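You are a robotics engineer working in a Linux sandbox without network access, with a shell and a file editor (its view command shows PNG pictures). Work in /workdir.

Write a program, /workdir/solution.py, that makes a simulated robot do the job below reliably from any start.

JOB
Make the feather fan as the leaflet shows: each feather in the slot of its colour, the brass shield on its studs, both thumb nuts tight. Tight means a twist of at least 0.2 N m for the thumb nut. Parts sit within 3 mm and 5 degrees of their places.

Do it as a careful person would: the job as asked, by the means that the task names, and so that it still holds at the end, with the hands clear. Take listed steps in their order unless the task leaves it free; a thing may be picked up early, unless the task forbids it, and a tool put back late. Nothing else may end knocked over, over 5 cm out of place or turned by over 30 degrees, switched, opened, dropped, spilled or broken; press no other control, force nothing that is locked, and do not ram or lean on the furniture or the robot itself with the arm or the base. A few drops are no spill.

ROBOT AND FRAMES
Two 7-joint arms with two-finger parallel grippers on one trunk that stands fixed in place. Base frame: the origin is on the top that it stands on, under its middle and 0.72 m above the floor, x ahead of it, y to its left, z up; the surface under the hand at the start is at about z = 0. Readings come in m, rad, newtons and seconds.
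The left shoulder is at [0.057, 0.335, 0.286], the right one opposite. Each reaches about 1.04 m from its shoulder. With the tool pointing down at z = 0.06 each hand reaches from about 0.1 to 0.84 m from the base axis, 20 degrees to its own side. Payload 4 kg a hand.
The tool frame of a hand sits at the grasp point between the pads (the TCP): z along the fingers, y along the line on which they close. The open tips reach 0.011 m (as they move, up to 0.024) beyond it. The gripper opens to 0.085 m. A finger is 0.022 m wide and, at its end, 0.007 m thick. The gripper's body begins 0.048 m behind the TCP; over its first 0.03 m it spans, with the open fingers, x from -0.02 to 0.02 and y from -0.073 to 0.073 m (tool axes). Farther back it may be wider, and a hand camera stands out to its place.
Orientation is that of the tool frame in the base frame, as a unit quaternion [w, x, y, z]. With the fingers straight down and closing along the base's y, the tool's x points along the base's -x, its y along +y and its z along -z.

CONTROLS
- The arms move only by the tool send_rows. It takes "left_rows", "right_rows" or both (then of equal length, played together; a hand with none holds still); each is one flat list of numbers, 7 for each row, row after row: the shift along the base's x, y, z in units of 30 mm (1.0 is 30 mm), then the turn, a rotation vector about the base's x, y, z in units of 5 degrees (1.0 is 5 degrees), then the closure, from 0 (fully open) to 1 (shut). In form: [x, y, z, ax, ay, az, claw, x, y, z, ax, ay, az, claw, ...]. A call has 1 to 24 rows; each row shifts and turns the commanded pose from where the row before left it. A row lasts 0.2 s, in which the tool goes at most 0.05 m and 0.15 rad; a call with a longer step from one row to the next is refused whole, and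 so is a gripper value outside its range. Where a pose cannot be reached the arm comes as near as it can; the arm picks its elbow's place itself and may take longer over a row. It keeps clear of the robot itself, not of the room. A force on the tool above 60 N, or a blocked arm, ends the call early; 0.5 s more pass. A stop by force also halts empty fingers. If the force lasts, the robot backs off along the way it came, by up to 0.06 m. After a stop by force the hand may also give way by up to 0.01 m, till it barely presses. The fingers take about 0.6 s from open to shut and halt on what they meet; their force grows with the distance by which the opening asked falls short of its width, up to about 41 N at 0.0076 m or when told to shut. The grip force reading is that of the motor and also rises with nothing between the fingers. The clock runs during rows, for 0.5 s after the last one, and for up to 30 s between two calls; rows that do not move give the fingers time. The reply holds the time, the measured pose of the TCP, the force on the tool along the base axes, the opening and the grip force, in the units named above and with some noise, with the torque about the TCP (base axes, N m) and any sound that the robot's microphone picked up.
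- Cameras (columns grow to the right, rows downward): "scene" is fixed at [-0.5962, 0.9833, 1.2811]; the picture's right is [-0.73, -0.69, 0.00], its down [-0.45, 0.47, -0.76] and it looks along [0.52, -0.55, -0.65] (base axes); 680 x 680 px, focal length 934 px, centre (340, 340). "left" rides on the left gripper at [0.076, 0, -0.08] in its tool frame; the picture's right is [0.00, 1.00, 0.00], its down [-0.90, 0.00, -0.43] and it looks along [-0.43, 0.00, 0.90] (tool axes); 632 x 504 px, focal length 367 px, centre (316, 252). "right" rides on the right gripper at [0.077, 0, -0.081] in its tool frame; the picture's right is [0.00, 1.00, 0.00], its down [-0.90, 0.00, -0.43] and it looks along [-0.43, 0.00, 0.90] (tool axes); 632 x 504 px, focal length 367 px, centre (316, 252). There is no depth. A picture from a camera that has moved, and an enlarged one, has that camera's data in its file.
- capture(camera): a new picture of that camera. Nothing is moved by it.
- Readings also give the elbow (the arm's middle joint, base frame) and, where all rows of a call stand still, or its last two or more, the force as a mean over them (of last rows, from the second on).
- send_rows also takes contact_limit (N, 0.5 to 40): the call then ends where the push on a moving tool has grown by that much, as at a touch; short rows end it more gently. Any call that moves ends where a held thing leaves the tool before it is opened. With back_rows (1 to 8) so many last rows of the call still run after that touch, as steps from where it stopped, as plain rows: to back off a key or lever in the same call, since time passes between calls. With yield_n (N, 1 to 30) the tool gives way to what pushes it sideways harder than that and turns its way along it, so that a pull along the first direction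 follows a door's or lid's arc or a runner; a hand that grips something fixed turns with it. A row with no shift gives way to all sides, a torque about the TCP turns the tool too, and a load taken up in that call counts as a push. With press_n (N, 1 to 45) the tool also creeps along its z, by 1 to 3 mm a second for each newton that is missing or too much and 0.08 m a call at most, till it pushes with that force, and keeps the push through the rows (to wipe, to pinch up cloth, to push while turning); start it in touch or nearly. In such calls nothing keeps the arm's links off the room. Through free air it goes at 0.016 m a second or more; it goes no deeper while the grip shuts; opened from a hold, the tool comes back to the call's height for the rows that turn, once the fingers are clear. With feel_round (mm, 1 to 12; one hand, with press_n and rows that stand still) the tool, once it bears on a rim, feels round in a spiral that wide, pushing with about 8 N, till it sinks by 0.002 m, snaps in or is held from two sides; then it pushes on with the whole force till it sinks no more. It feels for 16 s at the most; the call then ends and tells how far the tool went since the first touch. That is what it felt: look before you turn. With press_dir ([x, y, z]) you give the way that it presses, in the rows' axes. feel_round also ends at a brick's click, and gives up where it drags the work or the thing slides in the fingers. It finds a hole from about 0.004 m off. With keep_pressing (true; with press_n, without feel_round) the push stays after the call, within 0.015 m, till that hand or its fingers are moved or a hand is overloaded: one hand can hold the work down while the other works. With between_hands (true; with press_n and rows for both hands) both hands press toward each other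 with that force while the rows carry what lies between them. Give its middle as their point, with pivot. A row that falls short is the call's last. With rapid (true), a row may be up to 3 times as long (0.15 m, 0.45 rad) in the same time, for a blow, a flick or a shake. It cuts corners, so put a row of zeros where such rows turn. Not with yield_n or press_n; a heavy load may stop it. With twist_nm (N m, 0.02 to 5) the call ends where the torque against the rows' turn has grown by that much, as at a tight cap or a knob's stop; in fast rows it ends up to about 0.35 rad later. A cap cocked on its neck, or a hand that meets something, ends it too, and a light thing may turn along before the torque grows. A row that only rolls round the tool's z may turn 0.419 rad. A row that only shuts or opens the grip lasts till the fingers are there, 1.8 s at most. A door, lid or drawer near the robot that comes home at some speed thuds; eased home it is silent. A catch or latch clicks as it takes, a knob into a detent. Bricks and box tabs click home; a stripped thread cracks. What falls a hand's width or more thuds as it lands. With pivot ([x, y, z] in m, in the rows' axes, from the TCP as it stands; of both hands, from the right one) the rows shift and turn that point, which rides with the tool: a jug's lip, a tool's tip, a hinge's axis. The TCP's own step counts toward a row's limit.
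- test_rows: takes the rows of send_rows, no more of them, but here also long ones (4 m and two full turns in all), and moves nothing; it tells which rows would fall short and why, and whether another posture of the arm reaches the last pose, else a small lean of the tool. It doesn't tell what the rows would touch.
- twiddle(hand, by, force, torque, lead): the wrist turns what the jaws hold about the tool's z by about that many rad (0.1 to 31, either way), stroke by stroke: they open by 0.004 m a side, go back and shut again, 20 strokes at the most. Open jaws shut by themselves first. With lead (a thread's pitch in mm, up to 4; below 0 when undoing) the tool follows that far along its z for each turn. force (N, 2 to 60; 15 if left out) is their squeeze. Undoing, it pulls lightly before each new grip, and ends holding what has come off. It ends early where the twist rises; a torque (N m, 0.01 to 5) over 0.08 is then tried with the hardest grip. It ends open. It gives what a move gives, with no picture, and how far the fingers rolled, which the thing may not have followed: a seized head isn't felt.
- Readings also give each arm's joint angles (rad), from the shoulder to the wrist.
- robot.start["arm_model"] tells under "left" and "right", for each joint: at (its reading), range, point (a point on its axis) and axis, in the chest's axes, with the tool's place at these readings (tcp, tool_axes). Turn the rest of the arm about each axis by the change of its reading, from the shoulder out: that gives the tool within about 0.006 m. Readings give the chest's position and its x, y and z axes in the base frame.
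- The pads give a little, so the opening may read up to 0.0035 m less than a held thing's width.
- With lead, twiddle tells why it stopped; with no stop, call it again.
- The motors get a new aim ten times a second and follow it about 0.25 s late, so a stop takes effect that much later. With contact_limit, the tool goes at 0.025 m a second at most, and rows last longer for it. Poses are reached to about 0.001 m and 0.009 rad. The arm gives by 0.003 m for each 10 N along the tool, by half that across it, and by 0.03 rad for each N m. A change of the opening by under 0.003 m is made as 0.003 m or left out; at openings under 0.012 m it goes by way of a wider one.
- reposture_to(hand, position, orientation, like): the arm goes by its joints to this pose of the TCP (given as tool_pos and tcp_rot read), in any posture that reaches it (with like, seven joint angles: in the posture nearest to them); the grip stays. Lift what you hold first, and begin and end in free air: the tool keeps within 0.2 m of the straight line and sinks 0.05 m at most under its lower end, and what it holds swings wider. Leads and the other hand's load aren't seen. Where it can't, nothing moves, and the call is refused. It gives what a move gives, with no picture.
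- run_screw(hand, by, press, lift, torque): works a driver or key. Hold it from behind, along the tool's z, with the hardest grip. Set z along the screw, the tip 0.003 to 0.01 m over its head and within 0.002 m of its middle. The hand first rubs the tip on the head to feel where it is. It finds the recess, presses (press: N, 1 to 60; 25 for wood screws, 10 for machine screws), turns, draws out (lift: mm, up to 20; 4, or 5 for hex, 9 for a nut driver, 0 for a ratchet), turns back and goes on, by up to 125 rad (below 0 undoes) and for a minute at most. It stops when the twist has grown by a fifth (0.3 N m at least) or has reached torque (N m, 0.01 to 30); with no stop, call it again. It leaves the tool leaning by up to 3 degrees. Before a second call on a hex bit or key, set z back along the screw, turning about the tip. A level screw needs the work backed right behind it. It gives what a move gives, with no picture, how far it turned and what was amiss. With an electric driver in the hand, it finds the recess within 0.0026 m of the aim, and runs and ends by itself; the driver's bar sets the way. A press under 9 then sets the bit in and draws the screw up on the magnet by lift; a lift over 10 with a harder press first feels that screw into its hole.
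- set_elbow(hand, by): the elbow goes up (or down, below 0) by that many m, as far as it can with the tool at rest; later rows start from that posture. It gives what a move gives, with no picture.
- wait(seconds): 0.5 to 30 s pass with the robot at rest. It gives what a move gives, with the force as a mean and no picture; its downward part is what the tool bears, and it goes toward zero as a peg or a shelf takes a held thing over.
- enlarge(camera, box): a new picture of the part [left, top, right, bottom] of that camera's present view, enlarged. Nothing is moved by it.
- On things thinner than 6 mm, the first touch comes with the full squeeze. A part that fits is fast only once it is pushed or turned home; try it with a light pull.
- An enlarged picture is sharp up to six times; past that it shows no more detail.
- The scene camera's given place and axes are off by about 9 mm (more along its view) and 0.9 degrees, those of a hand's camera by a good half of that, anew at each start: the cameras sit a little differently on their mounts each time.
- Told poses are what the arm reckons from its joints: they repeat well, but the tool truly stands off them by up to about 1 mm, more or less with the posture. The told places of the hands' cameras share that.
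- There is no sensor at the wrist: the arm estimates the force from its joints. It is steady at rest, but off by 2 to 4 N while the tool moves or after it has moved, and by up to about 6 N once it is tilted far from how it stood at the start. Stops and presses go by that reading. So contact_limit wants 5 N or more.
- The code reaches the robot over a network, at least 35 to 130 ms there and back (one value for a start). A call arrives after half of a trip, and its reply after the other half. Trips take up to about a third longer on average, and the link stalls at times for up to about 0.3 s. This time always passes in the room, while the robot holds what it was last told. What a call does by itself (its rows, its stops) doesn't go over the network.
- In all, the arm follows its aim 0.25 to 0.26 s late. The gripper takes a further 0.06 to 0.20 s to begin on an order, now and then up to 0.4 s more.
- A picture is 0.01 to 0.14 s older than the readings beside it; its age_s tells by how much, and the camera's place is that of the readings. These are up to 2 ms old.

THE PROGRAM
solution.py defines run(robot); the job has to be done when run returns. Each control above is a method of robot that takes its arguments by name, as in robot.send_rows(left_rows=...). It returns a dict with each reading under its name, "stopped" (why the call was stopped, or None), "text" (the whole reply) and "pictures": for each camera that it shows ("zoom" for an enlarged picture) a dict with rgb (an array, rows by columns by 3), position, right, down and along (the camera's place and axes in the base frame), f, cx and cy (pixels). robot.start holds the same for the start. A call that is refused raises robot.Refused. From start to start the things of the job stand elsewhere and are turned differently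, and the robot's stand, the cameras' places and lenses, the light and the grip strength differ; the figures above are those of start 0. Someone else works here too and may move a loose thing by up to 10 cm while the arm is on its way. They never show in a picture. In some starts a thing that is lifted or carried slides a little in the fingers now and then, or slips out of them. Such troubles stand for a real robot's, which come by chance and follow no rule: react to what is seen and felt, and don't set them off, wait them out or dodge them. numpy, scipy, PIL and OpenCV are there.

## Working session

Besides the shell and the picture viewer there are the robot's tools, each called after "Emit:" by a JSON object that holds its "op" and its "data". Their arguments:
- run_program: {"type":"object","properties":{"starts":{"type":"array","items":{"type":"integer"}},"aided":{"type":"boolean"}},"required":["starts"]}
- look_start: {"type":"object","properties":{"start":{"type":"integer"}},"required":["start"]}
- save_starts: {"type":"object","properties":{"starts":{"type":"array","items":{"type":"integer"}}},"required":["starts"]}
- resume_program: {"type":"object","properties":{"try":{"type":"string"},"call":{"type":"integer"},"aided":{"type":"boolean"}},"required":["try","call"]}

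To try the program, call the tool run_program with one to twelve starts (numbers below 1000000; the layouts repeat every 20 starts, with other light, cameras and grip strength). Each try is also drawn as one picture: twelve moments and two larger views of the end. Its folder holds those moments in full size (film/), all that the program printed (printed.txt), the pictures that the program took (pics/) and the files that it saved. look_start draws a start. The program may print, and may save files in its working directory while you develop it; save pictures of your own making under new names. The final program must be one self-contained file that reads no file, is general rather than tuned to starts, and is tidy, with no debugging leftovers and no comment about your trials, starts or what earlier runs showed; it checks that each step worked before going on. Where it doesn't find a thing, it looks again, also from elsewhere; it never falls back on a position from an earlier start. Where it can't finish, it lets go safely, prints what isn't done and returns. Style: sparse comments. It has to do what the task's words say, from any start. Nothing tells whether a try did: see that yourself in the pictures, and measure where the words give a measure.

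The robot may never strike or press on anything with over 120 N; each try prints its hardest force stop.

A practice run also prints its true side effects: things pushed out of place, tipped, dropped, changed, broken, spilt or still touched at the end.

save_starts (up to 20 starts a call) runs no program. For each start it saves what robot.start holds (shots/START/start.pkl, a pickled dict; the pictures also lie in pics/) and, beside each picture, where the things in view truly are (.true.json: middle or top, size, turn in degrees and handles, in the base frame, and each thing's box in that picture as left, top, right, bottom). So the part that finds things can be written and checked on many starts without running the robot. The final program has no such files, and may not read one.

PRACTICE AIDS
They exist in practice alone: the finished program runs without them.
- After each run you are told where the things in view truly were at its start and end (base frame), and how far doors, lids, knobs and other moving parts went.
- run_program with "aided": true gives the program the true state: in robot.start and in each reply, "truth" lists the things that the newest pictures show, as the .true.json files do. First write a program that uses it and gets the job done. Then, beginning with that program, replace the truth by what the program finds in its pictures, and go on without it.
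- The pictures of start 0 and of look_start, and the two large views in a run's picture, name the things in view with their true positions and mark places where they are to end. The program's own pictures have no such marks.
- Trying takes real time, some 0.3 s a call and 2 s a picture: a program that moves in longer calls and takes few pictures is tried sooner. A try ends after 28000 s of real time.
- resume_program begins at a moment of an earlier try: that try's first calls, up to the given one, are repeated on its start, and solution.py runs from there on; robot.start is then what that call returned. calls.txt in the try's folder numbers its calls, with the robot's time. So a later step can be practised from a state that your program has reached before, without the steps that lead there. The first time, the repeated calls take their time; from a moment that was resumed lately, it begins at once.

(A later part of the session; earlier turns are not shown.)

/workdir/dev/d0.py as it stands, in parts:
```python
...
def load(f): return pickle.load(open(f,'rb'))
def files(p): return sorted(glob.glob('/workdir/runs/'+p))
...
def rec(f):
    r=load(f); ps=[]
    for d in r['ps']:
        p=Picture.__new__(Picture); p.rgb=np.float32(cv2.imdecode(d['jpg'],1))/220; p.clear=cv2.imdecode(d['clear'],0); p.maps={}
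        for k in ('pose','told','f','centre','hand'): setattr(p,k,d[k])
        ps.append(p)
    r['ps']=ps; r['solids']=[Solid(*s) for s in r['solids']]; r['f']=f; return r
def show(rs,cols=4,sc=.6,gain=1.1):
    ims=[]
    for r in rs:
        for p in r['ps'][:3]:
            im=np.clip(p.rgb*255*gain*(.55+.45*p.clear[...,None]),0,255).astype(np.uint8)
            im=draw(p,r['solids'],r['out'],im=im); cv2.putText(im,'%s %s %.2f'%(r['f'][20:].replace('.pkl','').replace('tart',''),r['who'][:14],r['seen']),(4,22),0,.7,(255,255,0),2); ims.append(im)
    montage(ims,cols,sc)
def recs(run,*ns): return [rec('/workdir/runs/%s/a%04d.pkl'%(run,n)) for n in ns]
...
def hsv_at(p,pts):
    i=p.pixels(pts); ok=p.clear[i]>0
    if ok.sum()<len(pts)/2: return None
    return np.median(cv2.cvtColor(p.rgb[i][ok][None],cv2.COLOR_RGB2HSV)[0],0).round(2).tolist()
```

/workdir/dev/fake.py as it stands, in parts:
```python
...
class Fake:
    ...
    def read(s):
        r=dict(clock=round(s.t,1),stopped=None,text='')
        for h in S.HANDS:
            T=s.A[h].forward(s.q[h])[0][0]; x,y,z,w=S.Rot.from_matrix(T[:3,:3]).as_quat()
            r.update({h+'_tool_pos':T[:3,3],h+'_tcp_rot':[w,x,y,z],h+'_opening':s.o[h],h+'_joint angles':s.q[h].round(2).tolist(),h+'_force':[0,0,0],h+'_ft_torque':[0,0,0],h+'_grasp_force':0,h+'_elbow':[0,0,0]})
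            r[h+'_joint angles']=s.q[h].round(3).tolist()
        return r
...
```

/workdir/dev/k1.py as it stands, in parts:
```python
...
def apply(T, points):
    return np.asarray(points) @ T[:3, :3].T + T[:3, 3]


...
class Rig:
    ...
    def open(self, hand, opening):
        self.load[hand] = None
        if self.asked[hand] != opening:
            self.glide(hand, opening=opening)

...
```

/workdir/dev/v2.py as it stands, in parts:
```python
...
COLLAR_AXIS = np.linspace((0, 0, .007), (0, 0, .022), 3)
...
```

Emit:
{"op": "run_program", "data": {"starts": [21,22,23,24,25,26,27,28], "aided": true}}

```text
start 21: the program ran to its end; ended at 1503 s after 690 calls; force stops 0; side effects: none; picture: runs/019_start21/film.png
truly, at the start (base frame, m): marble fan foot middle [0.31, 0.085, 0.045], turned -90.0 degrees; red feather middle [0.3, 0.389, 0.098], turned -90.0 degrees; green feather middle [0.38, 0.419, 0.098], turned -90.0 degrees; brown feather middle [0.3, 0.265, 0.098], turned -90.0 degrees; brown feather middle [0.38, 0.295, 0.098], turned -90.0 degrees; green feather middle [0.38, 0.357, 0.098], turned -90.0 degrees; red feather middle [0.3, 0.327, 0.098], turned -90.0 degrees; yellow feather middle [0.38, -0.265, 0.076], turned -90.0 degrees; blue feather middle [0.3, -0.235, 0.076], turned -90.0 degrees; white feather middle [0.38, -0.327, 0.076], turned -90.0 degrees; blue feather middle [0.3, -0.359, 0.076], turned -90.0 degrees; yellow feather middle [0.3, -0.297, 0.076], turned -90.0 degrees; brass shield middle [0.215, -0.29, 0.044], turned -90.0 degrees; thumb nut middle [0.215, 0.27, 0.016], turned -90.0 degrees; thumb nut middle [0.215, 0.34, 0.016], turned -90.0 degrees; blue duster middle [0.587, 0.42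, 0.018], its own corners [[0.578, 0.432, 0.001], [0.553, 0.339, 0.001], [0.671, 0.401, 0.001], [0.606, 0.533, 0.001]], 28% lying open
truly, at the end (base frame, m): marble fan foot middle [0.309, 0.084, 0.045], turned -90.0 degrees; red feather middle [0.358, -0.01, 0.111], turned -90.0 degrees; green feather middle [0.358, 0.145, 0.132], turned -90.0 degrees; brown feather middle [0.362, 0.107, 0.144], turned -90.0 degrees; brown feather middle [0.354, 0.059, 0.144], turned -90.0 degrees; green feather middle [0.354, 0.022, 0.132], turned -90.0 degrees; red feather middle [0.363, 0.177, 0.111], turned -90.0 degrees; yellow feather middle [0.329, 0.149, 0.104], turned -90.0 degrees; blue feather middle [0.331, 0.119, 0.119], turned -90.0 degrees; white feather middle [0.331, 0.084, 0.124], turned -90.0 degrees; blue feather middle [0.327, 0.048, 0.119], turned -90.0 degrees; yellow feather middle [0.331, 0.018, 0.104], turned -90.0 degrees; brass shield middle [0.284, 0.084, 0.057], turned -90.0 degrees; thumb nut middle [0.272, 0.152, 0.04], turned -96.0 degrees; thumb nut middle [0.271, 0.016, 0.04], turned -131.0 degrees; blue duster middle [0.587, 0.42, 0.018], its own corners [[0.578, 0.432, 0.001], [0.553, 0.339, 0.001], [0.671, 0.401, 0.001], [0.606, 0.533, 0.001]], 28% lying open
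the yellow feather is not where it should be
The fan is finished.

start 22: the program ran to its end; ended at 913 s after 403 calls; force stops 0; side effects: none; picture: runs/019_start22/film.png
truly, at the start (base frame, m): marble fan foot middle [0.31, 0.085, 0.045], turned -90.0 degrees; red feather middle [0.3, 0.389, 0.098], turned -90.0 degrees; green feather middle [0.38, 0.419, 0.098], turned -90.0 degrees; brown feather middle [0.3, 0.265, 0.098], turned -90.0 degrees; brown feather middle [0.38, 0.295, 0.098], turned -90.0 degrees; green feather middle [0.38, 0.357, 0.098], turned -90.0 degrees; red feather middle [0.3, 0.327, 0.098], turned -90.0 degrees; yellow feather middle [0.38, -0.265, 0.076], turned -90.0 degrees; blue feather middle [0.3, -0.235, 0.076], turned -90.0 degrees; white feather middle [0.38, -0.327, 0.076], turned -90.0 degrees; blue feather middle [0.3, -0.359, 0.076], turned -90.0 degrees; yellow feather middle [0.3, -0.297, 0.076], turned -90.0 degrees; brass shield middle [0.215, -0.29, 0.044], turned -90.0 degrees; thumb nut middle [0.215, 0.27, 0.016], turned -90.0 degrees; thumb nut middle [0.215, 0.34, 0.016], turned -90.0 degrees; feather fan leaflet middle [0.606, -0.282, 0.133], turned -90.0 degrees
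truly, at the end (base frame, m): marble fan foot middle [0.31, 0.085, 0.045], turned -90.0 degrees; red feather middle [0.36, -0.009, 0.111], turned -90.0 degrees; green feather middle [0.358, 0.146, 0.132], turned -90.0 degrees; brown feather middle [0.363, 0.109, 0.144], turned -90.0 degrees; brown feather middle [0.357, 0.061, 0.144], turned -90.0 degrees; green feather middle [0.36, 0.024, 0.132], turned -90.0 degrees; red feather middle [0.361, 0.179, 0.111], turned -90.0 degrees; yellow feather middle [0.329, 0.15, 0.104], turned -90.0 degrees; blue feather middle [0.33, 0.12, 0.119], turned -88.0 degrees; white feather middle [0.38, -0.327, 0.076], turned -90.0 degrees; blue feather middle [0.3, -0.359, 0.076], turned -90.0 degrees; yellow feather middle [0.328, 0.02, 0.104], turned -90.0 degrees; brass shield middle [0.215, -0.29, 0.044], turned -90.0 degrees; thumb nut middle [0.215, 0.27, 0.016], turned -90.0 degrees; thumb nut middle [0.215, 0.34, 0.016], turned -90.0 degrees; blue duster middle [0.587, 0.42, 0.018], its own corners [[0.578, 0.432, 0.001], [0.553, 0.339, 0.001], [0.671, 0.402, 0.001], [0.605, 0.533, 0.001]], 28% lying open
the yellow feather is not where it should be
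the white feather is not where it should be
a white feather is not to be found
no way to bring the remaining feathers to their slots
no way to bring the remaining feathers to their slots
no way to bring the remaining feathers to their slots
Not done: the short feathers, the shield, putting on the first thumb nut, tightening the first thumb nut, putting on the second thumb nut, tightening the second thumb nut

start 23: the program ran to its end; ended at 1876 s after 646 calls; force stops 0; side effects: none; picture: runs/019_start23/film.png
truly, at the start (base frame, m): marble fan foot middle [0.31, 0.085, 0.045], turned -90.0 degrees; red feather middle [0.3, 0.389, 0.098], turned -90.0 degrees; green feather middle [0.38, 0.419, 0.098], turned -90.0 degrees; brown feather middle [0.3, 0.265, 0.098], turned -90.0 degrees; brown feather middle [0.38, 0.295, 0.098], turned -90.0 degrees; green feather middle [0.38, 0.357, 0.098], turned -90.0 degrees; red feather middle [0.3, 0.327, 0.098], turned -90.0 degrees; yellow feather middle [0.38, -0.265, 0.076], turned -90.0 degrees; blue feather middle [0.3, -0.235, 0.076], turned -90.0 degrees; white feather middle [0.38, -0.327, 0.076], turned -90.0 degrees; blue feather middle [0.3, -0.359, 0.076], turned -90.0 degrees; yellow feather middle [0.3, -0.297, 0.076], turned -90.0 degrees; brass shield middle [0.215, -0.29, 0.044], turned -90.0 degrees; thumb nut middle [0.215, 0.27, 0.016], turned -90.0 degrees; thumb nut middle [0.215, 0.34, 0.016], turned -90.0 degrees; blue duster middle [0.587, 0.42, 0.018], its own corners [[0.578, 0.432, 0.001], [0.553, 0.339, 0.001], [0.671, 0.401, 0.001], [0.606, 0.533, 0.001]], 28% lying open
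truly, at the end (base frame, m): marble fan foot middle [0.31, 0.085, 0.045], turned -90.0 degrees; red feather middle [0.36, -0.009, 0.111], turned -90.0 degrees; green feather middle [0.36, 0.146, 0.132], turned -90.0 degrees; brown feather middle [0.363, 0.109, 0.144], turned -90.0 degrees; brown feather middle [0.356, 0.061, 0.144], turned -90.0 degrees; green feather middle [0.359, 0.024, 0.132], turned -90.0 degrees; red feather middle [0.363, 0.179, 0.111], turned -90.0 degrees; yellow feather middle [0.332, 0.15, 0.104], turned -90.0 degrees; blue feather middle [0.331, 0.121, 0.119], turned -90.0 degrees; white feather middle [0.38, -0.327, 0.076], turned -90.0 degrees; blue feather middle [0.3, -0.359, 0.076], turned -90.0 degrees; yellow feather middle [0.332, 0.02, 0.104], turned -90.0 degrees; brass shield middle [0.215, -0.29, 0.044], turned -90.0 degrees; thumb nut middle [0.215, 0.27, 0.016], turned -90.0 degrees; thumb nut middle [0.215, 0.34, 0.016], turned -90.0 degrees; feather fan leaflet middle [0.602, -0.313, 0.133], turned -91.0 degrees
the white feather is not where it should be
a white feather is not to be found
a white feather is not to be found
a white feather is not to be found
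a white feather is not to be found
a white feather is not to be found
Not done: the short feathers, the shield, putting on the first thumb nut, tightening the first thumb nut, putting on the second thumb nut, tightening the second thumb nut

start 24: the program ran to its end; ended at 1575 s after 715 calls; force stops 0; side effects: none; picture: runs/019_start24/film.png
truly, at the start (base frame, m): marble fan foot middle [0.31, 0.085, 0.045], turned -90.0 degrees; red feather middle [0.3, 0.389, 0.098], turned -90.0 degrees; green feather middle [0.38, 0.419, 0.098], turned -90.0 degrees; brown feather middle [0.3, 0.265, 0.098], turned -90.0 degrees; brown feather middle [0.38, 0.295, 0.098], turned -90.0 degrees; green feather middle [0.38, 0.357, 0.098], turned -90.0 degrees; red feather middle [0.3, 0.327, 0.098], turned -90.0 degrees; yellow feather middle [0.38, -0.265, 0.076], turned -90.0 degrees; blue feather middle [0.3, -0.235, 0.076], turned -90.0 degrees; white feather middle [0.38, -0.327, 0.076], turned -90.0 degrees; blue feather middle [0.3, -0.359, 0.076], turned -90.0 degrees; yellow feather middle [0.3, -0.297, 0.076], turned -90.0 degrees; brass shield middle [0.215, -0.29, 0.044], turned -90.0 degrees; thumb nut middle [0.215, 0.27, 0.016], turned -90.0 degrees; thumb nut middle [0.215, 0.34, 0.016], turned -90.0 degrees; feather fan leaflet middle [0.595, -0.3, 0.133], turned -90.0 degrees
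truly, at the end (base frame, m): marble fan foot middle [0.31, 0.085, 0.045], turned -90.0 degrees; red feather middle [0.363, -0.009, 0.111], turned -90.0 degrees; green feather middle [0.359, 0.146, 0.132], turned -90.0 degrees; brown feather middle [0.363, 0.109, 0.144], turned -90.0 degrees; brown feather middle [0.356, 0.061, 0.144], turned -90.0 degrees; green feather middle [0.363, 0.024, 0.132], turned -90.0 degrees; red feather middle [0.362, 0.179, 0.111], turned -90.0 degrees; yellow feather middle [0.329, 0.15, 0.104], turned -90.0 degrees; blue feather middle [0.329, 0.121, 0.119], turned -90.0 degrees; white feather middle [0.38, -0.327, 0.076], turned -90.0 degrees; blue feather middle [0.3, -0.359, 0.076], turned -90.0 degrees; yellow feather middle [0.3, 0.326, 0.076], turned 88.0 degrees; brass shield middle [0.215, -0.29, 0.044], turned -90.0 degrees; thumb nut middle [0.215, 0.27, 0.016], turned -90.0 degrees; thumb nut middle [0.215, 0.34, 0.016], turned -90.0 degrees; blue duster middle [0.587, 0.42, 0.018], its own corners [[0.578, 0.432, 0.001], [0.553, 0.339, 0.001], [0.671, 0.402, 0.001], [0.605, 0.533, 0.001]], 28% lying open
the yellow feather does not go in
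the yellow feather does not go in
the yellow feather does not go in
the part slipped in the left hand
the white feather is not where it should be
a white feather is not to be found
Not done: the short feathers, the shield, putting on the first thumb nut, tightening the first thumb nut, putting on the second thumb nut, tightening the second thumb nut

start 25: the program did not end by itself; ended at 700 s after 335 calls; force stops 0; side effects: mantel shield is still touched; picture: runs/019_start25/film.png
truly, at the start (base frame, m): marble fan foot middle [0.31, 0.085, 0.045], turned -90.0 degrees; red feather middle [0.3, 0.389, 0.098], turned -90.0 degrees; green feather middle [0.38, 0.419, 0.098], turned -90.0 degrees; brown feather middle [0.3, 0.265, 0.098], turned -90.0 degrees; brown feather middle [0.38, 0.295, 0.098], turned -90.0 degrees; green feather middle [0.38, 0.357, 0.098], turned -90.0 degrees; red feather middle [0.3, 0.327, 0.098], turned -90.0 degrees; yellow feather middle [0.38, -0.265, 0.076], turned -90.0 degrees; blue feather middle [0.3, -0.235, 0.076], turned -90.0 degrees; white feather middle [0.38, -0.327, 0.076], turned -90.0 degrees; blue feather middle [0.3, -0.359, 0.076], turned -90.0 degrees; yellow feather middle [0.3, -0.297, 0.076], turned -90.0 degrees; brass shield middle [0.215, -0.29, 0.044], turned -90.0 degrees; thumb nut middle [0.215, 0.27, 0.016], turned -90.0 degrees; thumb nut middle [0.215, 0.34, 0.016], turned -90.0 degrees; feather fan leaflet middle [0.595, -0.3, 0.133], turned -90.0 degrees
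truly, at the end (base frame, m): marble fan foot middle [0.31, 0.085, 0.045], turned -90.0 degrees; red feather middle [0.358, -0.009, 0.111], turned -90.0 degrees; green feather middle [0.358, 0.146, 0.132], turned -90.0 degrees; brown feather middle [0.363, 0.109, 0.144], turned -90.0 degrees; brown feather middle [0.36, 0.061, 0.144], turned -90.0 degrees; green feather middle [0.36, 0.024, 0.132], turned -90.0 degrees; red feather middle [0.363, 0.179, 0.111], turned -90.0 degrees; yellow feather middle [0.33, 0.15, 0.104], turned -90.0 degrees; blue feather middle [0.331, 0.049, 0.119], turned -90.0 degrees; white feather middle [0.332, 0.085, 0.124], turned -90.0 degrees; blue feather middle [0.332, 0.121, 0.119], turned -90.0 degrees; yellow feather middle [0.33, 0.02, 0.104], turned -90.0 degrees; brass shield middle [0.231, -0.232, 0.135], turned -91.0 degrees; thumb nut middle [0.215, 0.27, 0.016], turned -90.0 degrees; thumb nut middle [0.215, 0.34, 0.016], turned -90.0 degrees; feather board middle [0.33, 0.0, 0.016], turned -90.0 degrees
the yellow feather is not where it should be

start 26: the program did not end by itself; ended at 136 s after 46 calls; force stops 0; side effects: mantel shield is still touched; picture: runs/019_start26/film.png
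truly, at the start (base frame, m): marble fan foot middle [0.31, 0.085, 0.045], turned -90.0 degrees; red feather middle [0.3, 0.389, 0.098], turned -90.0 degrees; green feather middle [0.38, 0.419, 0.098], turned -90.0 degrees; brown feather middle [0.3, 0.265, 0.098], turned -90.0 degrees; brown feather middle [0.38, 0.295, 0.098], turned -90.0 degrees; green feather middle [0.38, 0.357, 0.098], turned -90.0 degrees; red feather middle [0.3, 0.327, 0.098], turned -90.0 degrees; yellow feather middle [0.38, -0.265, 0.076], turned -90.0 degrees; blue feather middle [0.3, -0.235, 0.076], turned -90.0 degrees; white feather middle [0.38, -0.327, 0.076], turned -90.0 degrees; blue feather middle [0.3, -0.359, 0.076], turned -90.0 degrees; yellow feather middle [0.3, -0.297, 0.076], turned -90.0 degrees; brass shield middle [0.215, -0.29, 0.044], turned -90.0 degrees; thumb nut middle [0.215, 0.27, 0.016], turned -90.0 degrees; thumb nut middle [0.215, 0.34, 0.016], turned -90.0 degrees; feather fan leaflet middle [0.595, -0.3, 0.133], turned -90.0 degrees
truly, at the end (base frame, m): marble fan foot middle [0.31, 0.085, 0.045], turned -90.0 degrees; red feather middle [0.3, 0.389, 0.098], turned -90.0 degrees; green feather middle [0.38, 0.419, 0.098], turned -90.0 degrees; brown feather middle [0.3, 0.265, 0.098], turned -90.0 degrees; brown feather middle [0.38, 0.295, 0.098], turned -90.0 degrees; green feather middle [0.38, 0.357, 0.098], turned -90.0 degrees; red feather middle [0.3, 0.327, 0.098], turned -90.0 degrees; yellow feather middle [0.38, -0.265, 0.076], turned -90.0 degrees; blue feather middle [0.3, -0.235, 0.076], turned -90.0 degrees; white feather middle [0.38, -0.327, 0.076], turned -90.0 degrees; blue feather middle [0.3, -0.359, 0.076], turned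 -90.0 degrees; yellow feather middle [0.3, -0.297, 0.076], turned -90.0 degrees; brass shield middle [0.231, -0.231, 0.133], turned -90.0 degrees; thumb nut middle [0.215, 0.27, 0.016], turned -90.0 degrees; thumb nut middle [0.215, 0.34, 0.016], turned -90.0 degrees; feather board middle [0.33, 0.0, 0.016], turned -90.0 degrees

start 27: the program did not end by itself; ended at 133 s after 46 calls; force stops 0; side effects: mantel shield is still touched; picture: runs/019_start27/film.png
truly, at the start (base frame, m): marble fan foot middle [0.31, 0.085, 0.045], turned -90.0 degrees; red feather middle [0.3, 0.389, 0.098], turned -90.0 degrees; green feather middle [0.38, 0.419, 0.098], turned -90.0 degrees; brown feather middle [0.3, 0.265, 0.098], turned -90.0 degrees; brown feather middle [0.38, 0.295, 0.098], turned -90.0 degrees; green feather middle [0.38, 0.357, 0.098], turned -90.0 degrees; red feather middle [0.3, 0.327, 0.098], turned -90.0 degrees; yellow feather middle [0.38, -0.265, 0.076], turned -90.0 degrees; blue feather middle [0.3, -0.235, 0.076], turned -90.0 degrees; white feather middle [0.38, -0.327, 0.076], turned -90.0 degrees; blue feather middle [0.3, -0.359, 0.076], turned -90.0 degrees; yellow feather middle [0.3, -0.297, 0.076], turned -90.0 degrees; brass shield middle [0.215, -0.29, 0.044], turned -90.0 degrees; thumb nut middle [0.215, 0.27, 0.016], turned -90.0 degrees; thumb nut middle [0.215, 0.34, 0.016], turned -90.0 degrees; feather fan leaflet middle [0.595, -0.3, 0.133], turned -90.0 degrees
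truly, at the end (base frame, m): marble fan foot middle [0.31, 0.085, 0.045], turned -90.0 degrees; red feather middle [0.3, 0.389, 0.098], turned -90.0 degrees; green feather middle [0.38, 0.419, 0.098], turned -90.0 degrees; brown feather middle [0.3, 0.265, 0.098], turned -90.0 degrees; brown feather middle [0.38, 0.295, 0.098], turned -90.0 degrees; green feather middle [0.38, 0.357, 0.098], turned -90.0 degrees; red feather middle [0.3, 0.327, 0.098], turned -90.0 degrees; yellow feather middle [0.38, -0.265, 0.076], turned -90.0 degrees; blue feather middle [0.3, -0.235, 0.076], turned -90.0 degrees; white feather middle [0.38, -0.327, 0.076], turned -90.0 degrees; blue feather middle [0.3, -0.359, 0.076], turned -90.0 degrees; yellow feather middle [0.3, -0.297, 0.076], turned -90.0 degrees; brass shield middle [0.232, -0.232, 0.133], turned -90.0 degrees; thumb nut middle [0.215, 0.27, 0.016], turned -90.0 degrees; thumb nut middle [0.215, 0.34, 0.016], turned -90.0 degrees; feather board middle [0.33, 0.0, 0.016], turned -90.0 degrees

start 28: the program did not end by itself; ended at 137 s after 46 calls; force stops 0; side effects: mantel shield is still touched; picture: runs/019_start28/film.png
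truly, at the start (base frame, m): marble fan foot middle [0.31, 0.085, 0.045], turned -90.0 degrees; red feather middle [0.3, 0.389, 0.098], turned -90.0 degrees; green feather middle [0.38, 0.419, 0.098], turned -90.0 degrees; brown feather middle [0.3, 0.265, 0.098], turned -90.0 degrees; brown feather middle [0.38, 0.295, 0.098], turned -90.0 degrees; green feather middle [0.38, 0.357, 0.098], turned -90.0 degrees; red feather middle [0.3, 0.327, 0.098], turned -90.0 degrees; yellow feather middle [0.38, -0.265, 0.076], turned -90.0 degrees; blue feather middle [0.3, -0.235, 0.076], turned -90.0 degrees; white feather middle [0.38, -0.327, 0.076], turned -90.0 degrees; blue feather middle [0.3, -0.359, 0.076], turned -90.0 degrees; yellow feather middle [0.3, -0.297, 0.076], turned -90.0 degrees; brass shield middle [0.215, -0.29, 0.044], turned -90.0 degrees; thumb nut middle [0.215, 0.27, 0.016], turned -90.0 degrees; thumb nut middle [0.215, 0.34, 0.016], turned -90.0 degrees; blue duster middle [0.587, 0.42, 0.018], its own corners [[0.578, 0.432, 0.001], [0.553, 0.339, 0.001], [0.671, 0.401, 0.001], [0.606, 0.533, 0.001]], 28% lying open
truly, at the end (base frame, m): marble fan foot middle [0.31, 0.085, 0.045], turned -90.0 degrees; red feather middle [0.3, 0.389, 0.098], turned -90.0 degrees; green feather middle [0.38, 0.419, 0.098], turned -90.0 degrees; brown feather middle [0.3, 0.265, 0.098], turned -90.0 degrees; brown feather middle [0.38, 0.295, 0.098], turned -90.0 degrees; green feather middle [0.38, 0.357, 0.098], turned -90.0 degrees; red feather middle [0.3, 0.327, 0.098], turned -90.0 degrees; yellow feather middle [0.38, -0.265, 0.076], turned -90.0 degrees; blue feather middle [0.3, -0.235, 0.076], turned -90.0 degrees; white feather middle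 [0.38, -0.327, 0.076], turned -90.0 degrees; blue feather middle [0.3, -0.359, 0.076], turned -90.0 degrees; yellow feather middle [0.3, -0.297, 0.076], turned -90.0 degrees; brass shield middle [0.231, -0.232, 0.134], turned -89.0 degrees; thumb nut middle [0.215, 0.27, 0.016], turned -90.0 degrees; thumb nut middle [0.215, 0.34, 0.016], turned -90.0 degrees; feather board middle [0.33, 0.0, 0.016], turned -90.0 degrees
```

```bash
cd /workdir/runs; for s in 25 26 27 28; do echo == $s; tail -6 019_start$s/log.txt | cut -c1-200; tail -3 019_start$s/calls.txt | cut -c1-250; tail -3 019_start$s/printed.txt; done; ls 019_start26; free -m; dmesg 2>/dev/null | tail -5; cat /sys/fs/cgroup/memory.max /sys/fs/cgroup/memory.events 2>/dev/null
```

```text
== 25
 682.2    share 0.65 white
 682.2    DONE true-est [ 3.2  0.5 -1.5] yaw -90.0 tilt 3
 682.2 # fit_shield call 325 real 1249
 688.8    align 103 fetch<fit_shield 0.51 [-0.1 -0.1 -0.4 -0.  -0.   0.1]
 693.1    align 104 fetch<fit_shield 0.39 [ 0.1  0.4 -0.   0.1  0.2  0.3]
 700.4    fetched shield left (-30, 8) 0.018
331 696.1 s send_rows
332 697.2 s send_rows
333 700.4 s send_rows
the yellow feather is not where it should be
== 26
  98.0    align 15 seek<survey 0.39 [ 0.4  0.  -0.8 -0.  -0.   0. ]
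  98.0 SURVEY foot [310.2  83.8   0.    0.    0.    0.1] [array([ 6.4, -0.8,  2.5,  0.1, -0.2,  0.7]), array([-0.4,  1.4, -4.5, -0.2,  0.5,  0.1])] [('red', 303.0, 388.0), ('red', 302.0, 325.0), ('gre
  98.0 # fit_shield call 35 real 118
 124.5    align 16 fetch<fit_shield 0.51 [-0.   0.6  0.4 -0.1 -0.1 -0.6]
 128.7    align 17 fetch<fit_shield 0.38 [1.1 0.2 0.5 0.1 0.4 0. ]
 136.0    fetched shield left (-30, 8) 0.018
44 131.8 s send_rows
45 133.0 s send_rows
46 136.0 s send_rows
== 27
  94.9    align 15 seek<survey 0.39 [ 1.4  0.1 -1.  -0.  -0.  -0.1]
  94.9 SURVEY foot [310.9  84.8   0.    0.    0.    0.4] [array([-1.4,  4.3, -3.9, -0.2,  0.3, -0. ]), array([-0.6,  2.4,  1.6,  0.3,  0.3, -0.5])] [('red', 301.0, 327.0), ('red', 300.0, 392.0), ('gre
  94.9 # fit_shield call 35 real 122
 121.2    align 16 fetch<fit_shield 0.48 [ 0.2  2.  -0.2  0.   0.  -0.4]
 125.3    align 17 fetch<fit_shield 0.37 [ 0.8 -0.3  0.4  0.1  0.2 -0. ]
 132.6    fetched shield left (-30, 8) 0.018
44 128.5 s send_rows
45 129.7 s send_rows
46 132.6 s send_rows
== 28
  97.6    align 15 seek<survey 0.46 [-0.  -0.  -0.   0.1 -0.  -0.1]
  97.6 SURVEY foot [310.3  84.9   0.    0.    0.   -0.3] [array([ 4.5,  1.7, -1.5, -0. , -0.1,  0.1]), array([-1. , -2.6, -1. ,  0.1, -0.3,  0.6])] [('red', 299.0, 326.0), ('red', 300.0, 389.0), ('gre
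  97.6 # fit_shield call 35 real 125
 125.4    align 16 fetch<fit_shield 0.47 [-0.7 -0.4 -1.   0.2  0.1  0.4]
 129.9    align 17 fetch<fit_shield 0.38 [ 0.7 -0.3  0.3 -0.   0.2  0.3]
 136.9    fetched shield left (-30, 8) 0.0182
44 132.8 s send_rows
45 134.0 s send_rows
46 136.9 s send_rows
a0001.pkl
a0002.pkl
a0003.pkl
a0004.pkl
a0005.pkl
a0006.pkl
a0007.pkl
a0008.pkl
a0009.pkl
a0010.pkl
a0011.pkl
a0012.pkl
a0013.pkl
a0014.pkl
a0015.pkl
a0016.pkl
a0017.pkl
calls.txt
film
film.png
log.txt
pics
printed.txt
solution.py
               total        used        free      shared  buff/cache   available
Mem:            3984         307        3757          13          87        3676
Swap:              0           0           0
```

```bash
cd /workdir/runs; grep -v -E "search|sight_dots" 019_start21/log.txt | cut -c1-170 | sed -n '1,400p' | awk 'BEGIN{ORS="\n"} {print}' | sed -e 's/  */ /g' | grep -v "^ [0-9.]* held" | tail -n +2 | grep -E "##|MISHAP|stop|REFUSED|IN u|^ ?[0-9.]+ #|share|nut|felt|fetch|END|shield|stud" | cut -c1-150 | tail -130
```

```text
 675.1 ## white [380.0, -264.0] -> 0 left (15, 25) call 355 real 1270
 691.4 share 0.99 white
 710.5 stop {'contact_limit': 7} stopped in row 6 (left hand): the force on the tool changed by as much as was asked; the c F [-0.2, -0.7, -0.1] o 0.0
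 712.7 IN u=0.4
 716.9 share 0.85 white
 716.9 ## blue [299.0, -360.0] -> [300.0, 264.0] left (-105, 42) call 377 real 1359
 726.4 share 1.00 blue
 762.5 stop {'contact_limit': 7} stopped in row 7 (left hand): the force on the tool changed by as much as was asked; the c F [1.7, -1.0, -0.7] o 0.01
 765.5 IN u=0.8
 770.2 share 1.00 blue
 770.2 ## blue [300.0, 264.0] -> -16 right (15, 35) call 398 real 1485
 785.0 share 1.00 blue
 803.3 stop {'contact_limit': 7} stopped in row 6 (right hand): the force on the tool changed by as much as was asked; the F [-1.1, -0.8, -0.8] o 0.01
 805.3 IN u=0.3
 809.6 share 1.00 blue
 809.6 # fit_shield call 419 real 1578
 828.7 align 133 fetch<fit_shield 0.48 [-2. -0.3 -0.6 0.1 0.1 0.2]
 833.0 align 134 fetch<fit_shield 0.38 [ 0.8 -0.3 0.4 0.2 -0.1 0. ]
 840.2 fetched shield left (-30, 8) 0.0178
 848.6 align 135 refit<fit_shield 0.50 [ 0.4 0.1 0.3 0.1 1.6 -0.4]
 848.6 align 136 refit<fit_shield 0.50 [-0. 0. 0. 0. 0. -0.]
 848.6 align 137 sight_studs<fit_shield 0.25 [-0.1 0.5 -0. 0. 0. -0. ]
 850.2 align 138 refit<fit_shield 0.38 [-0.9 -0. -0.1 0. -1. 0.7]
 853.8 stop {'contact_limit': 7} stopped in row 7 (left hand): the force on the tool changed by as much as was asked; the c F [-0.4, 0.2, -4.4] o 0.01
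 858.8 align 139 fit_shield<persist 0.40 [ 1. -0. 2.3 0.4 0.3 0.2]
 858.8 # start_nut call 442 real 1670
 888.6 align 140 fetch<start_nut 0.50 [ 0.8 -0.5 -1.6 -0.6 0.2 -0.1]
 892.8 align 141 fetch<start_nut 0.46 [ 0.4 0.8 0. -0.1 0.2 -0. ]
 900.2 fetched thumb nut right (60, 8) 0.0252
 905.3 align 142 refit<start_nut 0.48 [ 1.1 0.1 -1.5 -0.2 0.9 -0. ]
 905.3 align 143 sight_studs<start_nut 0.33 [ 0.1 -0. -0. 0. 0. 0. ]
 906.9 stop {'feel_round': 4} stopped in row 2 (right hand): it sank and bears again, or is held from two sides; the com F [-0.2, 2.4, -0.8] o 0.0248
 910.7 felt [270.3 15.5 54.9 0.4 -0.3 -20.1]
 913.5 align 144 sight_nut<start_nut 0.12 [-0.1 0.4 0.1 0. 0. 0. ]
 913.5 align 145 sight_nut<start_nut 0.30 [0.3 0.6 5.2 0. 0. 0. ]
 913.5 align 146 sight_nut<start_nut 0.28 [0.3 0.1 2.6 0. 0. 0. ]
 913.5 nut gap 8.2 [([0.271, 0.017, 0.046], -106.0, 0)]
 913.5 # tighten call 463 real 1770
 914.8 align 147 sight_nut<tighten 0.12 [-0. 0.4 0.1 0. 0. 0. ]
 914.8 align 148 sight_nut<tighten 0.31 [0.3 0.6 5.3 0. 0. 0. ]
 914.8 align 149 sight_nut<tighten 0.31 [0.2 0.5 2.5 0. 0. 0. ]
 914.8 nut gap 8.3 [([0.271, 0.017, 0.046], -106.0, 0)]
 971.5 align 150 sight_nut<tighten 0.13 [-0. -0. -1.9 0. 0. 0. ]
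 971.5 align 151 sight_nut<tighten 0.29 [0.4 0.3 3.3 0. 0. 0. ]
 971.5 align 152 sight_nut<tighten 0.29 [0.3 0.2 0.4 0. 0. 0. ]
 971.5 nut gap 6.3 [([0.271, 0.016, 0.045], -26.0, 0)]
1028.9 align 153 sight_nut<tighten 0.29 [ 1. -0.2 4.4 0. 0. 0. ]
1028.9 align 154 sight_nut<tighten 0.29 [ 0.9 -0.2 1.6 0. 0. 0. ]
1028.9 align 155 sight_nut<tighten 0.28 [ 0.7 -0.4 -1.1 0. 0. 0. ]
1028.9 nut gap 4.4 [([0.271, 0.016, 0.043], 59.0, 0)]
1085.1 align 156 sight_nut<tighten 0.28 [ 1. -0.2 2.9 0. 0. 0. ]
1085.1 align 157 sight_nut<tighten 0.28 [ 0.9 -0.3 0. 0. 0. 0. ]
1085.1 align 158 sight_nut<tighten 0.28 [ 0.8 -0.3 -2.8 0. 0. 0. ]
1085.1 nut gap 2.9 [([0.271, 0.016, 0.041], 138.0, 0)]
1106.0 stop {'twist_nm': 0.45} stopped in row 5 (right hand): the torque grew by the amount asked; the commanded pose is F [1.2, 0.1, 0.1] o 0.0252
1109.7 stop {'twist_nm': 0.45} stopped in row 5 (right hand): the torque grew by the amount asked; the commanded pose is F [-0.5, -2.1, 2.1] o 0.0252
1116.2 align 159 sight_nut<tighten 0.29 [ 0.9 -0.2 2.2 0. 0. 0. ]
1116.2 align 160 sight_nut<tighten 0.29 [ 0.8 -0.3 -0.7 0. 0. 0. ]
1116.2 align 161 sight_nut<tighten 0.28 [ 0.7 -0.4 -3.5 0. 0. 0. ]
1116.2 nut gap 2.2 [([0.271, 0.016, 0.04], -123.0, 0)]
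1125.9 stop {'twist_nm': 0.45} stopped in row 5 (right hand): the torque grew by the amount asked; the commanded pose is F [-0.9, 1.1, 0.4] o 0.0248
1136.7 stop {'twist_nm': 0.45} stopped in row 10 (right hand): the torque grew by the amount asked; the commanded pose is F [3.3, 0.6, -0.1] o 0.0248
1143.0 stop {'twist_nm': 0.45} stopped in row 5 (right hand): the torque grew by the amount asked; the commanded pose is F [-1.5, -0.7, 0.9] o 0.0248
1149.8 align 162 sight_nut<tighten 0.31 [ 0.8 -0.3 2.2 0. 0. 0. ]
1149.8 align 163 sight_nut<tighten 0.31 [ 0.7 -0.4 -0.7 0. 0. 0. ]
1149.8 align 164 sight_nut<tighten 0.30 [ 0.6 -0.4 -3.5 0. 0. 0. ]
1149.8 nut gap 2.2 [([0.271, 0.016, 0.04], -125.0, 0)]
1152.0 stop {'twist_nm': 0.45} stopped in row 5 (right hand): the torque grew by the amount asked; the commanded pose is F [0.8, -1.9, 3.7] o 0.0248
1163.0 stop {'twist_nm': 0.45} stopped in row 10 (right hand): the torque grew by the amount asked; the commanded pose is F [-1.2, -0.2, -0.6] o 0.024
1185.5 stop {'twist_nm': 0.45} stopped in row 7 (right hand): the torque grew by the amount asked; the commanded pose is F [2.4, -0.1, 0.0] o 0.0252
1189.9 stop {'twist_nm': 0.45} stopped in row 6 (right hand): the torque grew by the amount asked; the commanded pose is F [-0.4, -0.6, 0.6] o 0.0252
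1197.0 align 165 sight_nut<tighten 0.30 [ 0.7 -0.2 2.4 0. 0. 0. ]
1197.0 align 166 sight_nut<tighten 0.29 [ 0.6 -0.2 -0.4 0. 0. 0. ]
1197.0 align 167 sight_nut<tighten 0.29 [ 0.5 -0.3 -3.3 0. 0. 0. ]
1197.0 nut gap 2.4 [([0.271, 0.016, 0.04], -129.0, 0)]
1206.1 stop {'twist_nm': 0.45} stopped in row 11 (right hand): the torque grew by the amount asked; the commanded pose is F [2.8, -1.1, 2.1] o 0.0252
1219.6 stop {'twist_nm': 0.45} stopped in row 7 (right hand): the torque grew by the amount asked; the commanded pose is F [-1.1, 1.0, 0.2] o 0.0252
1231.6 stop {'twist_nm': 0.45} stopped in row 7 (right hand): the torque grew by the amount asked; the commanded pose is F [1.3, -0.7, -0.5] o 0.0252
1236.3 stop {'twist_nm': 0.45} stopped in row 7 (right hand): the torque grew by the amount asked; the commanded pose is F [0.6, 0.6, -0.5] o 0.0248
1243.5 align 168 sight_nut<tighten 0.29 [ 0.7 -0.1 1.8 0. 0. 0. ]
1243.5 align 169 sight_nut<tighten 0.29 [ 0.6 -0.2 -1. 0. 0. 0. ]
1243.5 align 170 sight_nut<tighten 0.28 [ 0.4 -0.4 -3.7 0. 0. 0. ]
1243.5 nut gap 1.8 [([0.271, 0.016, 0.04], -132.0, 0)]
1243.5 # start_nut call 589 real 2549
1249.5 align 171 fetch<start_nut 0.41 [ 0.3 -1.1 -0.4 -0.2 0. -0.1]
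1253.7 align 172 fetch<start_nut 0.49 [ 1.1 0.8 -1. -0.3 0.5 -0. ]
1261.3 fetched thumb nut right (30, 8) 0.0255
1262.9 align 173 refit<start_nut 0.52 [-0. -0.6 -0.3 -0.1 1. 0. ]
1262.9 align 174 sight_studs<start_nut 0.29 [ 1.2 -0.5 0. 0. 0. -0.1]
1282.0 felt [271.9 151.6 52.4 1.4 -1.3 6. ]
1285.1 align 175 sight_nut<start_nut 0.13 [-0.2 -0.1 -1.4 0. 0. 0. ]
1285.1 align 176 sight_nut<start_nut 0.33 [0.6 0.2 3.8 0. 0. 0. ]
1285.1 align 177 sight_nut<start_nut 0.33 [0.5 0.1 0.9 0. 0. 0. ]
1285.1 nut gap 6.9 [([0.271, 0.152, 0.046], -76.0, 0)]
1285.1 # tighten call 606 real 2647
1286.3 align 178 sight_nut<tighten 0.13 [-0.3 -0.2 -1.5 0. 0. 0. ]
1286.3 align 179 sight_nut<tighten 0.33 [0.7 0.3 3.1 0. 0. 0. ]
1286.3 align 180 sight_nut<tighten 0.33 [ 0.1 -0.2 0.9 0. 0. 0. ]
1286.3 nut gap 6.1 [([0.271, 0.152, 0.046], -76.0, 0)]
1341.4 align 181 sight_nut<tighten 0.32 [0.4 0. 4.5 0. 0. 0. ]
1341.4 align 182 sight_nut<tighten 0.32 [ 0.2 -0.1 1.7 0. 0. 0. ]
1341.4 align 183 sight_nut<tighten 0.32 [ 0.2 -0.1 -1.2 0. 0. 0. ]
1341.4 nut gap 4.5 [([0.271, 0.152, 0.045], 2.0, 0)]
1398.2 align 184 sight_nut<tighten 0.31 [ 0.3 -0.1 2.9 0. 0. 0. ]
1398.2 align 185 sight_nut<tighten 0.31 [ 0.1 -0.2 0.2 0. 0. 0. ]
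1398.2 align 186 sight_nut<tighten 0.32 [-0. -0.3 -2.6 0. 0. 0. ]
1398.2 nut gap 3.4 [([0.271, 0.152, 0.043], 81.0, 0)]
1452.1 align 187 sight_nut<tighten 0.33 [0.4 0.1 1.1 0. 0. 0. ]
1452.1 align 188 sight_nut<tighten 0.32 [ 0.1 -0.2 -1.5 0. 0. 0. ]
1452.1 align 189 sight_nut<tighten 0.32 [-0. -0.2 -4.4 0. 0. 0. ]
1452.1 nut gap 1.1 [([0.272, 0.152, 0.041], 160.0, 0)]
1472.7 stop {'twist_nm': 0.45} stopped in row 6 (right hand): the torque grew by the amount asked; the commanded pose is F [-0.1, -0.6, -0.2] o 0.0248
1476.6 stop {'twist_nm': 0.45} stopped in row 7 (right hand): the torque grew by the amount asked; the commanded pose is F [0.1, -2.1, 0.3] o 0.0252
1484.1 align 190 sight_nut<tighten 0.33 [0.1 0.1 1. 0. 0. 0. ]
1484.1 align 191 sight_nut<tighten 0.33 [ 0. 0. -1.9 0. 0. 0. ]
1484.1 align 192 sight_nut<tighten 0.33 [-0. -0. -4.8 0. 0. 0. ]
1484.1 nut gap 1.0 [([0.272, 0.152, 0.04], -96.0, 0)]
1484.1 # let_go call 682 real 3142
1502.4 END -40 red true-est [-0.9 -5.6 -0.5] yaw -90.0 tilt 44
1502.4 END -24 green true-est [-4.8 -6.4 -1.3] yaw -90.0 tilt 28
1502.4 END -8 brown true-est [-4.7 -6.3 -1.8] yaw -90.0 tilt 12
1502.4 END 8 brown true-est [ 3.4 3.1 -2.2] yaw -90.0 tilt 12
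1502.4 END 24 green true-est [-0.5 4.3 -2.3] yaw -90.0 tilt 27
1502.4 END 40 red true-est [ 4.6 3.9 -2. ] yaw -90.0 tilt 44
1502.4 END -32 yellow true-est [ 2.2 -5. -1. ] yaw -90.0 tilt 36
1502.4 END -16 blue true-est [-1.8 -4.3 -0.8] yaw -90.0 tilt 20
1502.4 END 0 white true-est [ 2.3 -0.6 -1.5] yaw -90.0 tilt 3
1502.4 END 16 blue true-est [ 2.4 2.2 -1.3] yaw -90.0 tilt 20
1502.4 END 32 yellow true-est [ 0.5 3.3 -2.1] yaw -90.0 tilt 36
1502.4 END [('marble fan foot', [0.309, 0.084, 0.045], -90.0, 0), ('brass shield', [0.284, 0.084, 0.057], -90.0, 0), ('thumb nut', [0.272, 0.152, 0.04
```

```bash
cd /workdir/runs; for s in 21 22 23 24 25; do echo == $s; grep -B3 -E "MISHAP" 019_start$s/log.txt | grep -E "MISHAP|share|align|search" | sed -e 's/  */ /g' | cut -c1-170 | head -24; done; grep -h share 019_start2*/log.txt | awk '{a[$4]=a[$4]" "$3} END{for(k in a) print k,a[k]}'
```

```text
== 21
 408.1 align 80 sight_collar<deliver 0.41 [ 0.1 -0. -1.3 0. 0. 0. ]
 408.1 share 0.07 yellow
 408.1 MISHAP sight_collar the yellow feather is not where it should be [0.0157, 0.0851]
== 22
 388.8 align 67 sight_collar<deliver 0.39 [-0.6 0. -1. 0. 0. -0. ]
 388.8 share 0.36 yellow
 388.8 MISHAP sight_collar the yellow feather is not where it should be [0.0156, 0.0852]
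 618.8 align 89 sight_collar<transfer 0.49 [ 2.3 3.2 0.3 0. 0. -0. ]
 618.8 share 0.33 white
 618.8 MISHAP sight_collar the white feather is not where it should be [0.0156, 0.0196]
 873.3 align 100 examine<recover 0.17 [ 2.7 -1.3 0.8 -3.3 -1.5 6.8]
 873.3 align 101 examine<recover 0.17 [ 0.4 0.1 0.2 -0. -0.2 1.5]
 873.3 MISHAP recover a white feather is not to be found [0.0156, 0.0256]
 886.4 search find_standing<recover white [('0.55', 38, -34, 32), ('0.54', 25, -44, 32), ('0.53', 308, -2, 32), ('0.50', 269, -36, 32)]
 886.4 search find_feather<recover white [('0.88', 344, -24, 12), ('0.85', 261, 180, 51), ('0.84', 252, 34, 19), ('0.83', 259, -34, 44)]
 886.4 MISHAP fill no way to bring the remaining feathers to their slots [0.0156, 0.0316]
 894.1 search find_foot<sight_dots green [('0.62', 309, 85, 1)]
 894.1 align 103 sight_dots<follow_foot 0.49 [-0.2 0.2 -0.1 -0.3 -0.1 0.3]
 894.1 MISHAP fill no way to bring the remaining feathers to their slots [0.0156, 0.0376]
 899.7 search find_foot<sight_dots green [('0.72', 309, 85, 0)]
 899.7 align 104 sight_dots<follow_foot 0.52 [-0.2 -0.1 -0.1 -0.1 -0. 0.1]
 899.7 MISHAP fill no way to bring the remaining feathers to their slots [0.0156, 0.0436]
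== 23
 528.7 align 125 sight_collar<transfer 0.52 [-0.1 3.7 0.1 0. 0. -0. ]
 528.7 share 0.38 white
 528.7 MISHAP sight_collar the white feather is not where it should be [0.0156, 0.0204]
 786.6 align 136 examine<recover 0.24 [ 2.3 -3.3 -4.3 -1.3 -1. 9.1]
 786.6 align 137 examine<recover 0.24 [-0. 0. -0.3 -0.1 -0.4 0.9]
 786.6 MISHAP recover a white feather is not to be found [0.0156, 0.0264]
1069.5 align 148 examine<recover 0.24 [ 1.6 -3.3 -4.8 -0.1 0.3 7.8]
1069.5 align 149 examine<recover 0.24 [ 0.2 -0.1 -0.2 0. -0. 0.4]
1069.5 MISHAP recover a white feather is not to be found [0.0216, 0.0264]
1349.3 align 160 examine<recover 0.23 [ 1.6 -3.1 -5.3 -0.1 -0.5 8.2]
1349.3 align 161 examine<recover 0.23 [ 0.2 -0.1 -0.3 0.1 -0.3 1. ]
1349.3 MISHAP recover a white feather is not to be found [0.0276, 0.0264]
1588.2 align 172 examine<recover 0.24 [ 2.9 -2.9 -5. 0.2 -0.5 11.8]
1588.2 align 173 examine<recover 0.24 [ 0.1 -0.1 -0. 0. -0.1 0.4]
1588.2 MISHAP recover a white feather is not to be found [0.0335, 0.0264]
1869.1 align 184 examine<recover 0.24 [ 2.1 -2.3 2.1 -1.2 -0.5 4. ]
1869.1 align 185 examine<recover 0.24 [ 0.1 -0.1 0.2 -0. -0.1 0.2]
1869.1 MISHAP recover a white feather is not to be found [0.0396, 0.0264]
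== 24
 549.7 align 154 insert<deliver 0.25 [ 1.6 0.2 0.6 0.1 1.5 -0.2]
 550.6 MISHAP insert the yellow feather does not go in [0.0115, 0.0155]
 737.3 align 194 insert<deliver 0.18 [ 0.1 -0.2 0.2 -0.1 0.8 0. ]
 738.1 MISHAP insert the yellow feather does not go in [0.012, 0.0155]
 921.4 align 234 insert<deliver 0.20 [ 0.3 -0.3 -0.3 -0.1 -0.6 0. ]
 922.2 MISHAP insert the yellow feather does not go in [0.012, 0.0155]
1055.1 MISHAP go the part slipped in the left hand [0.0, 0.0155]
1292.0 align 257 sight_collar<transfer 0.51 [1.4 2.1 0.1 0. 0. 0. ]
1292.0 share 0.33 white
1292.0 MISHAP sight_collar the white feather is not where it should be [0.0155, 0.0195]
1563.7 align 268 examine<recover 0.19 [ 0.8 0.4 -1.1 -2.8 0.3 3.7]
1563.7 align 269 examine<recover 0.20 [-0.1 0.2 -0.3 -0.4 -0.1 -0.6]
1563.7 MISHAP recover a white feather is not to be found [0.0155, 0.0256]
== 25
 435.1 align 81 sight_collar<deliver 0.32 [ 0.6 -0.2 -0.8 0. 0. 0. ]
 435.1 share 0.28 yellow
 435.1 MISHAP sight_collar the yellow feather is not where it should be [0.0157, 0.0851]
brown  0.97 1.00 0.98 0.99 0.98 1.00 1.00 0.99 0.99 0.97 0.99 1.00 0.99 0.98 1.00 0.98 0.98 0.99 1.00 0.99
red  1.00 1.00 1.00 0.99 1.00 1.00 1.00 0.99 0.99 1.00 0.99 0.99 0.98 1.00 0.99 0.98 0.99 1.00 1.00 1.00
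white  0.68 0.80 0.99 0.85 0.33 0.38 0.33 0.83 0.65
yellow  0.45 0.07 0.99 0.98 0.98 1.00 0.54 0.36 0.94 0.58 0.99 0.97 0.72 0.49 0.89 0.99 0.75 1.00 0.74 0.60 0.96 0.99 0.93 0.44 0.99 0.99 0.67 0.28 1.00 0.82
blue  1.00 1.00 1.00 1.00 1.00 1.00 1.00 1.00 1.00 1.00 1.00 1.00 1.00 1.00 1.00 1.00 1.00 1.00 1.00 1.00 1.00 1.00 1.00 1.00 1.00 1.00
green  0.96 0.96 0.75 0.85 0.99 0.99 0.89 0.98 1.00 0.81 0.97 0.93 0.97 0.80 0.89 0.76 0.96 0.95 0.81 0.83
```

```bash
cd /workdir/dev; cat > c14.py <<'E'
exec(open('d0.py').read())
rs=recs('019_start21',80)+recs('019_start22',67,89)+recs('019_start23',125)+recs('019_start25',81)
for r in rs: print(r['solids'][0].paint,hsv_at(r['ps'][0],apply(r['out'],COLLAR_AXIS)))
rs+=recs('019_start22',101)
show(rs,4,.6)
import collections
H=collections.defaultdict(list)
for s in range(21,26):
    for g in files('019_start%d/a*.pkl'%s):
        r=load(g)
        if r['who'].startswith('sight_collar'):
            r=rec(g); H[r['solids'][0].paint].append(hsv_at(r['ps'][0],apply(r['out'],COLLAR_AXIS)))
for k,v in H.items(): v=np.array([a for a in v if a]); print(k,len(v),np.percentile(v,[0,10,50,90,100],axis=0).T.round(2).tolist())
E
python c14.py; sed -e 's/  */ /g' ../runs/019_start24/log.txt | awk '$1>385 && $1<470' | cut -c1-150
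```

```text
yellow [43.41999816894531, 0.8399999737739563, 0.41999998688697815]
yellow [44.790000915527344, 0.8399999737739563, 0.4000000059604645]
white [200.0, 0.029999999329447746, 0.4000000059604645]
white [34.290000915527344, 0.07000000029802322, 0.4699999988079071]
yellow [43.72999954223633, 0.8700000047683716, 0.3100000023841858]
red 20 [[0.91, 2.57, 5.36, 6.39, 6.67], [0.67, 0.7, 0.78, 0.83, 0.86], [0.19, 0.22, 0.28, 0.43, 0.55]]
green 20 [[108.75, 108.75, 118.63, 133.08, 138.46], [0.46, 0.48, 0.51, 0.56, 0.59], [0.12, 0.12, 0.16, 0.2, 0.24]]
brown 20 [[26.0, 26.47, 27.0, 29.14, 29.14], [0.66, 0.7, 0.75, 0.79, 0.85], [0.17, 0.18, 0.2, 0.23, 0.27]]
yellow 30 [[43.42, 44.82, 49.19, 55.27, 58.36], [0.63, 0.67, 0.74, 0.84, 0.87], [0.28, 0.36, 0.47, 0.63, 0.81]]
blue 26 [[218.57, 218.67, 220.0, 220.97, 221.45], [0.61, 0.62, 0.72, 0.75, 0.77], [0.24, 0.27, 0.46, 0.71, 0.82]]
white 9 [[34.29, 34.29, 200.0, 214.84, 216.0], [0.02, 0.02, 0.07, 0.18, 0.2], [0.4, 0.44, 0.47, 0.95, 1.05]]
 386.6 align 104 refit<insert 0.52 [ 0.3 -0.3 -0.1 -0.1 -0.2 -0.1]
 386.6 align 105 sight_socket<insert 0.34 [-0.2 0.4 0.4 0. 0. 0. ]
 386.6 held true-est [-0.4 0.7 -0.3] yaw -90.0 tilt 32 o 0.0115
 391.5 IN u=-0.9
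 395.4 align 106 sight_collar<deliver 0.47 [-0.4 0.5 -1.6 0. -0. 0. ]
 395.4 share 0.99 yellow
 395.4 DONE true-est [-0.6 4.7 -1.2] yaw -90.0 tilt 36
 395.4 ## blue [300.0, -235.0] -> [380.0, 356.0] left (-165, 30) call 204 real 710
 412.6 align 107 sight_collar<transfer 0.56 [-0.6 -0.8 -0. 0. 0. 0. ]
 412.6 share 1.00 blue
 416.2 seized left (-165, 30) 0.0115 25.9
 420.8 route left 2 0.69 m 1.1 rad x 0.34-0.45 z<0.30 q6 1.6 1.4
 427.8 align 108 refit<insert 0.42 [-0.2 0.8 -0.5 0.7 1.1 -0.6]
 429.6 align 109 refit<insert 0.41 [-0.1 0.2 -0.1 0.2 -0.2 -0.3]
 429.6 align 110 sight_socket<insert 0.39 [-0. -0.3 0.2 0. 0. 0. ]
 429.6 held true-est [-0.1 1.3 -0.8] yaw -90.0 tilt 1 o 0.0115
 432.8 stop {'contact_limit': 7} stopped in row 6 (left hand): the force on the tool changed by as much as was asked; the c F [0.7, 1.4, 1.4] o 0.0115
 434.9 IN u=0.2
 439.0 align 111 sight_collar<deliver 0.58 [-0.2 0.2 -0.7 0. 0. 0. ]
 439.0 share 1.00 blue
 439.0 DONE true-est [0.1 1. 0. ] yaw -90.0 tilt 0
 439.0 ## blue [380.0, 356.0] -> 16 right (15, 25) call 226 real 784
 453.8 align 112 sight_collar<transfer 0.57 [ 0.7 -0.1 -0.1 0. 0. 0. ]
 453.8 share 1.00 blue
 457.6 seized right (15, 25) 0.0115 25.7
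 460.7 route right 3 0.25 m 0.7 rad x 0.28-0.34 z<0.20 q6 1.2 1.2
 467.0 align 113 refit<insert 0.56 [-0.1 0.3 -1. 0.1 0.3 -0.3]
 468.9 align 114 refit<insert 0.50 [-0.5 -0.3 -0.3 0. 0.3 -0.1]
 468.9 align 115 sight_socket<insert 0.32 [0.2 0.3 0.4 0. 0. 0. ]
 468.9 held true-est [-0.6 1.5 -1.3] yaw -89.0 tilt 16 o 0.0115
```

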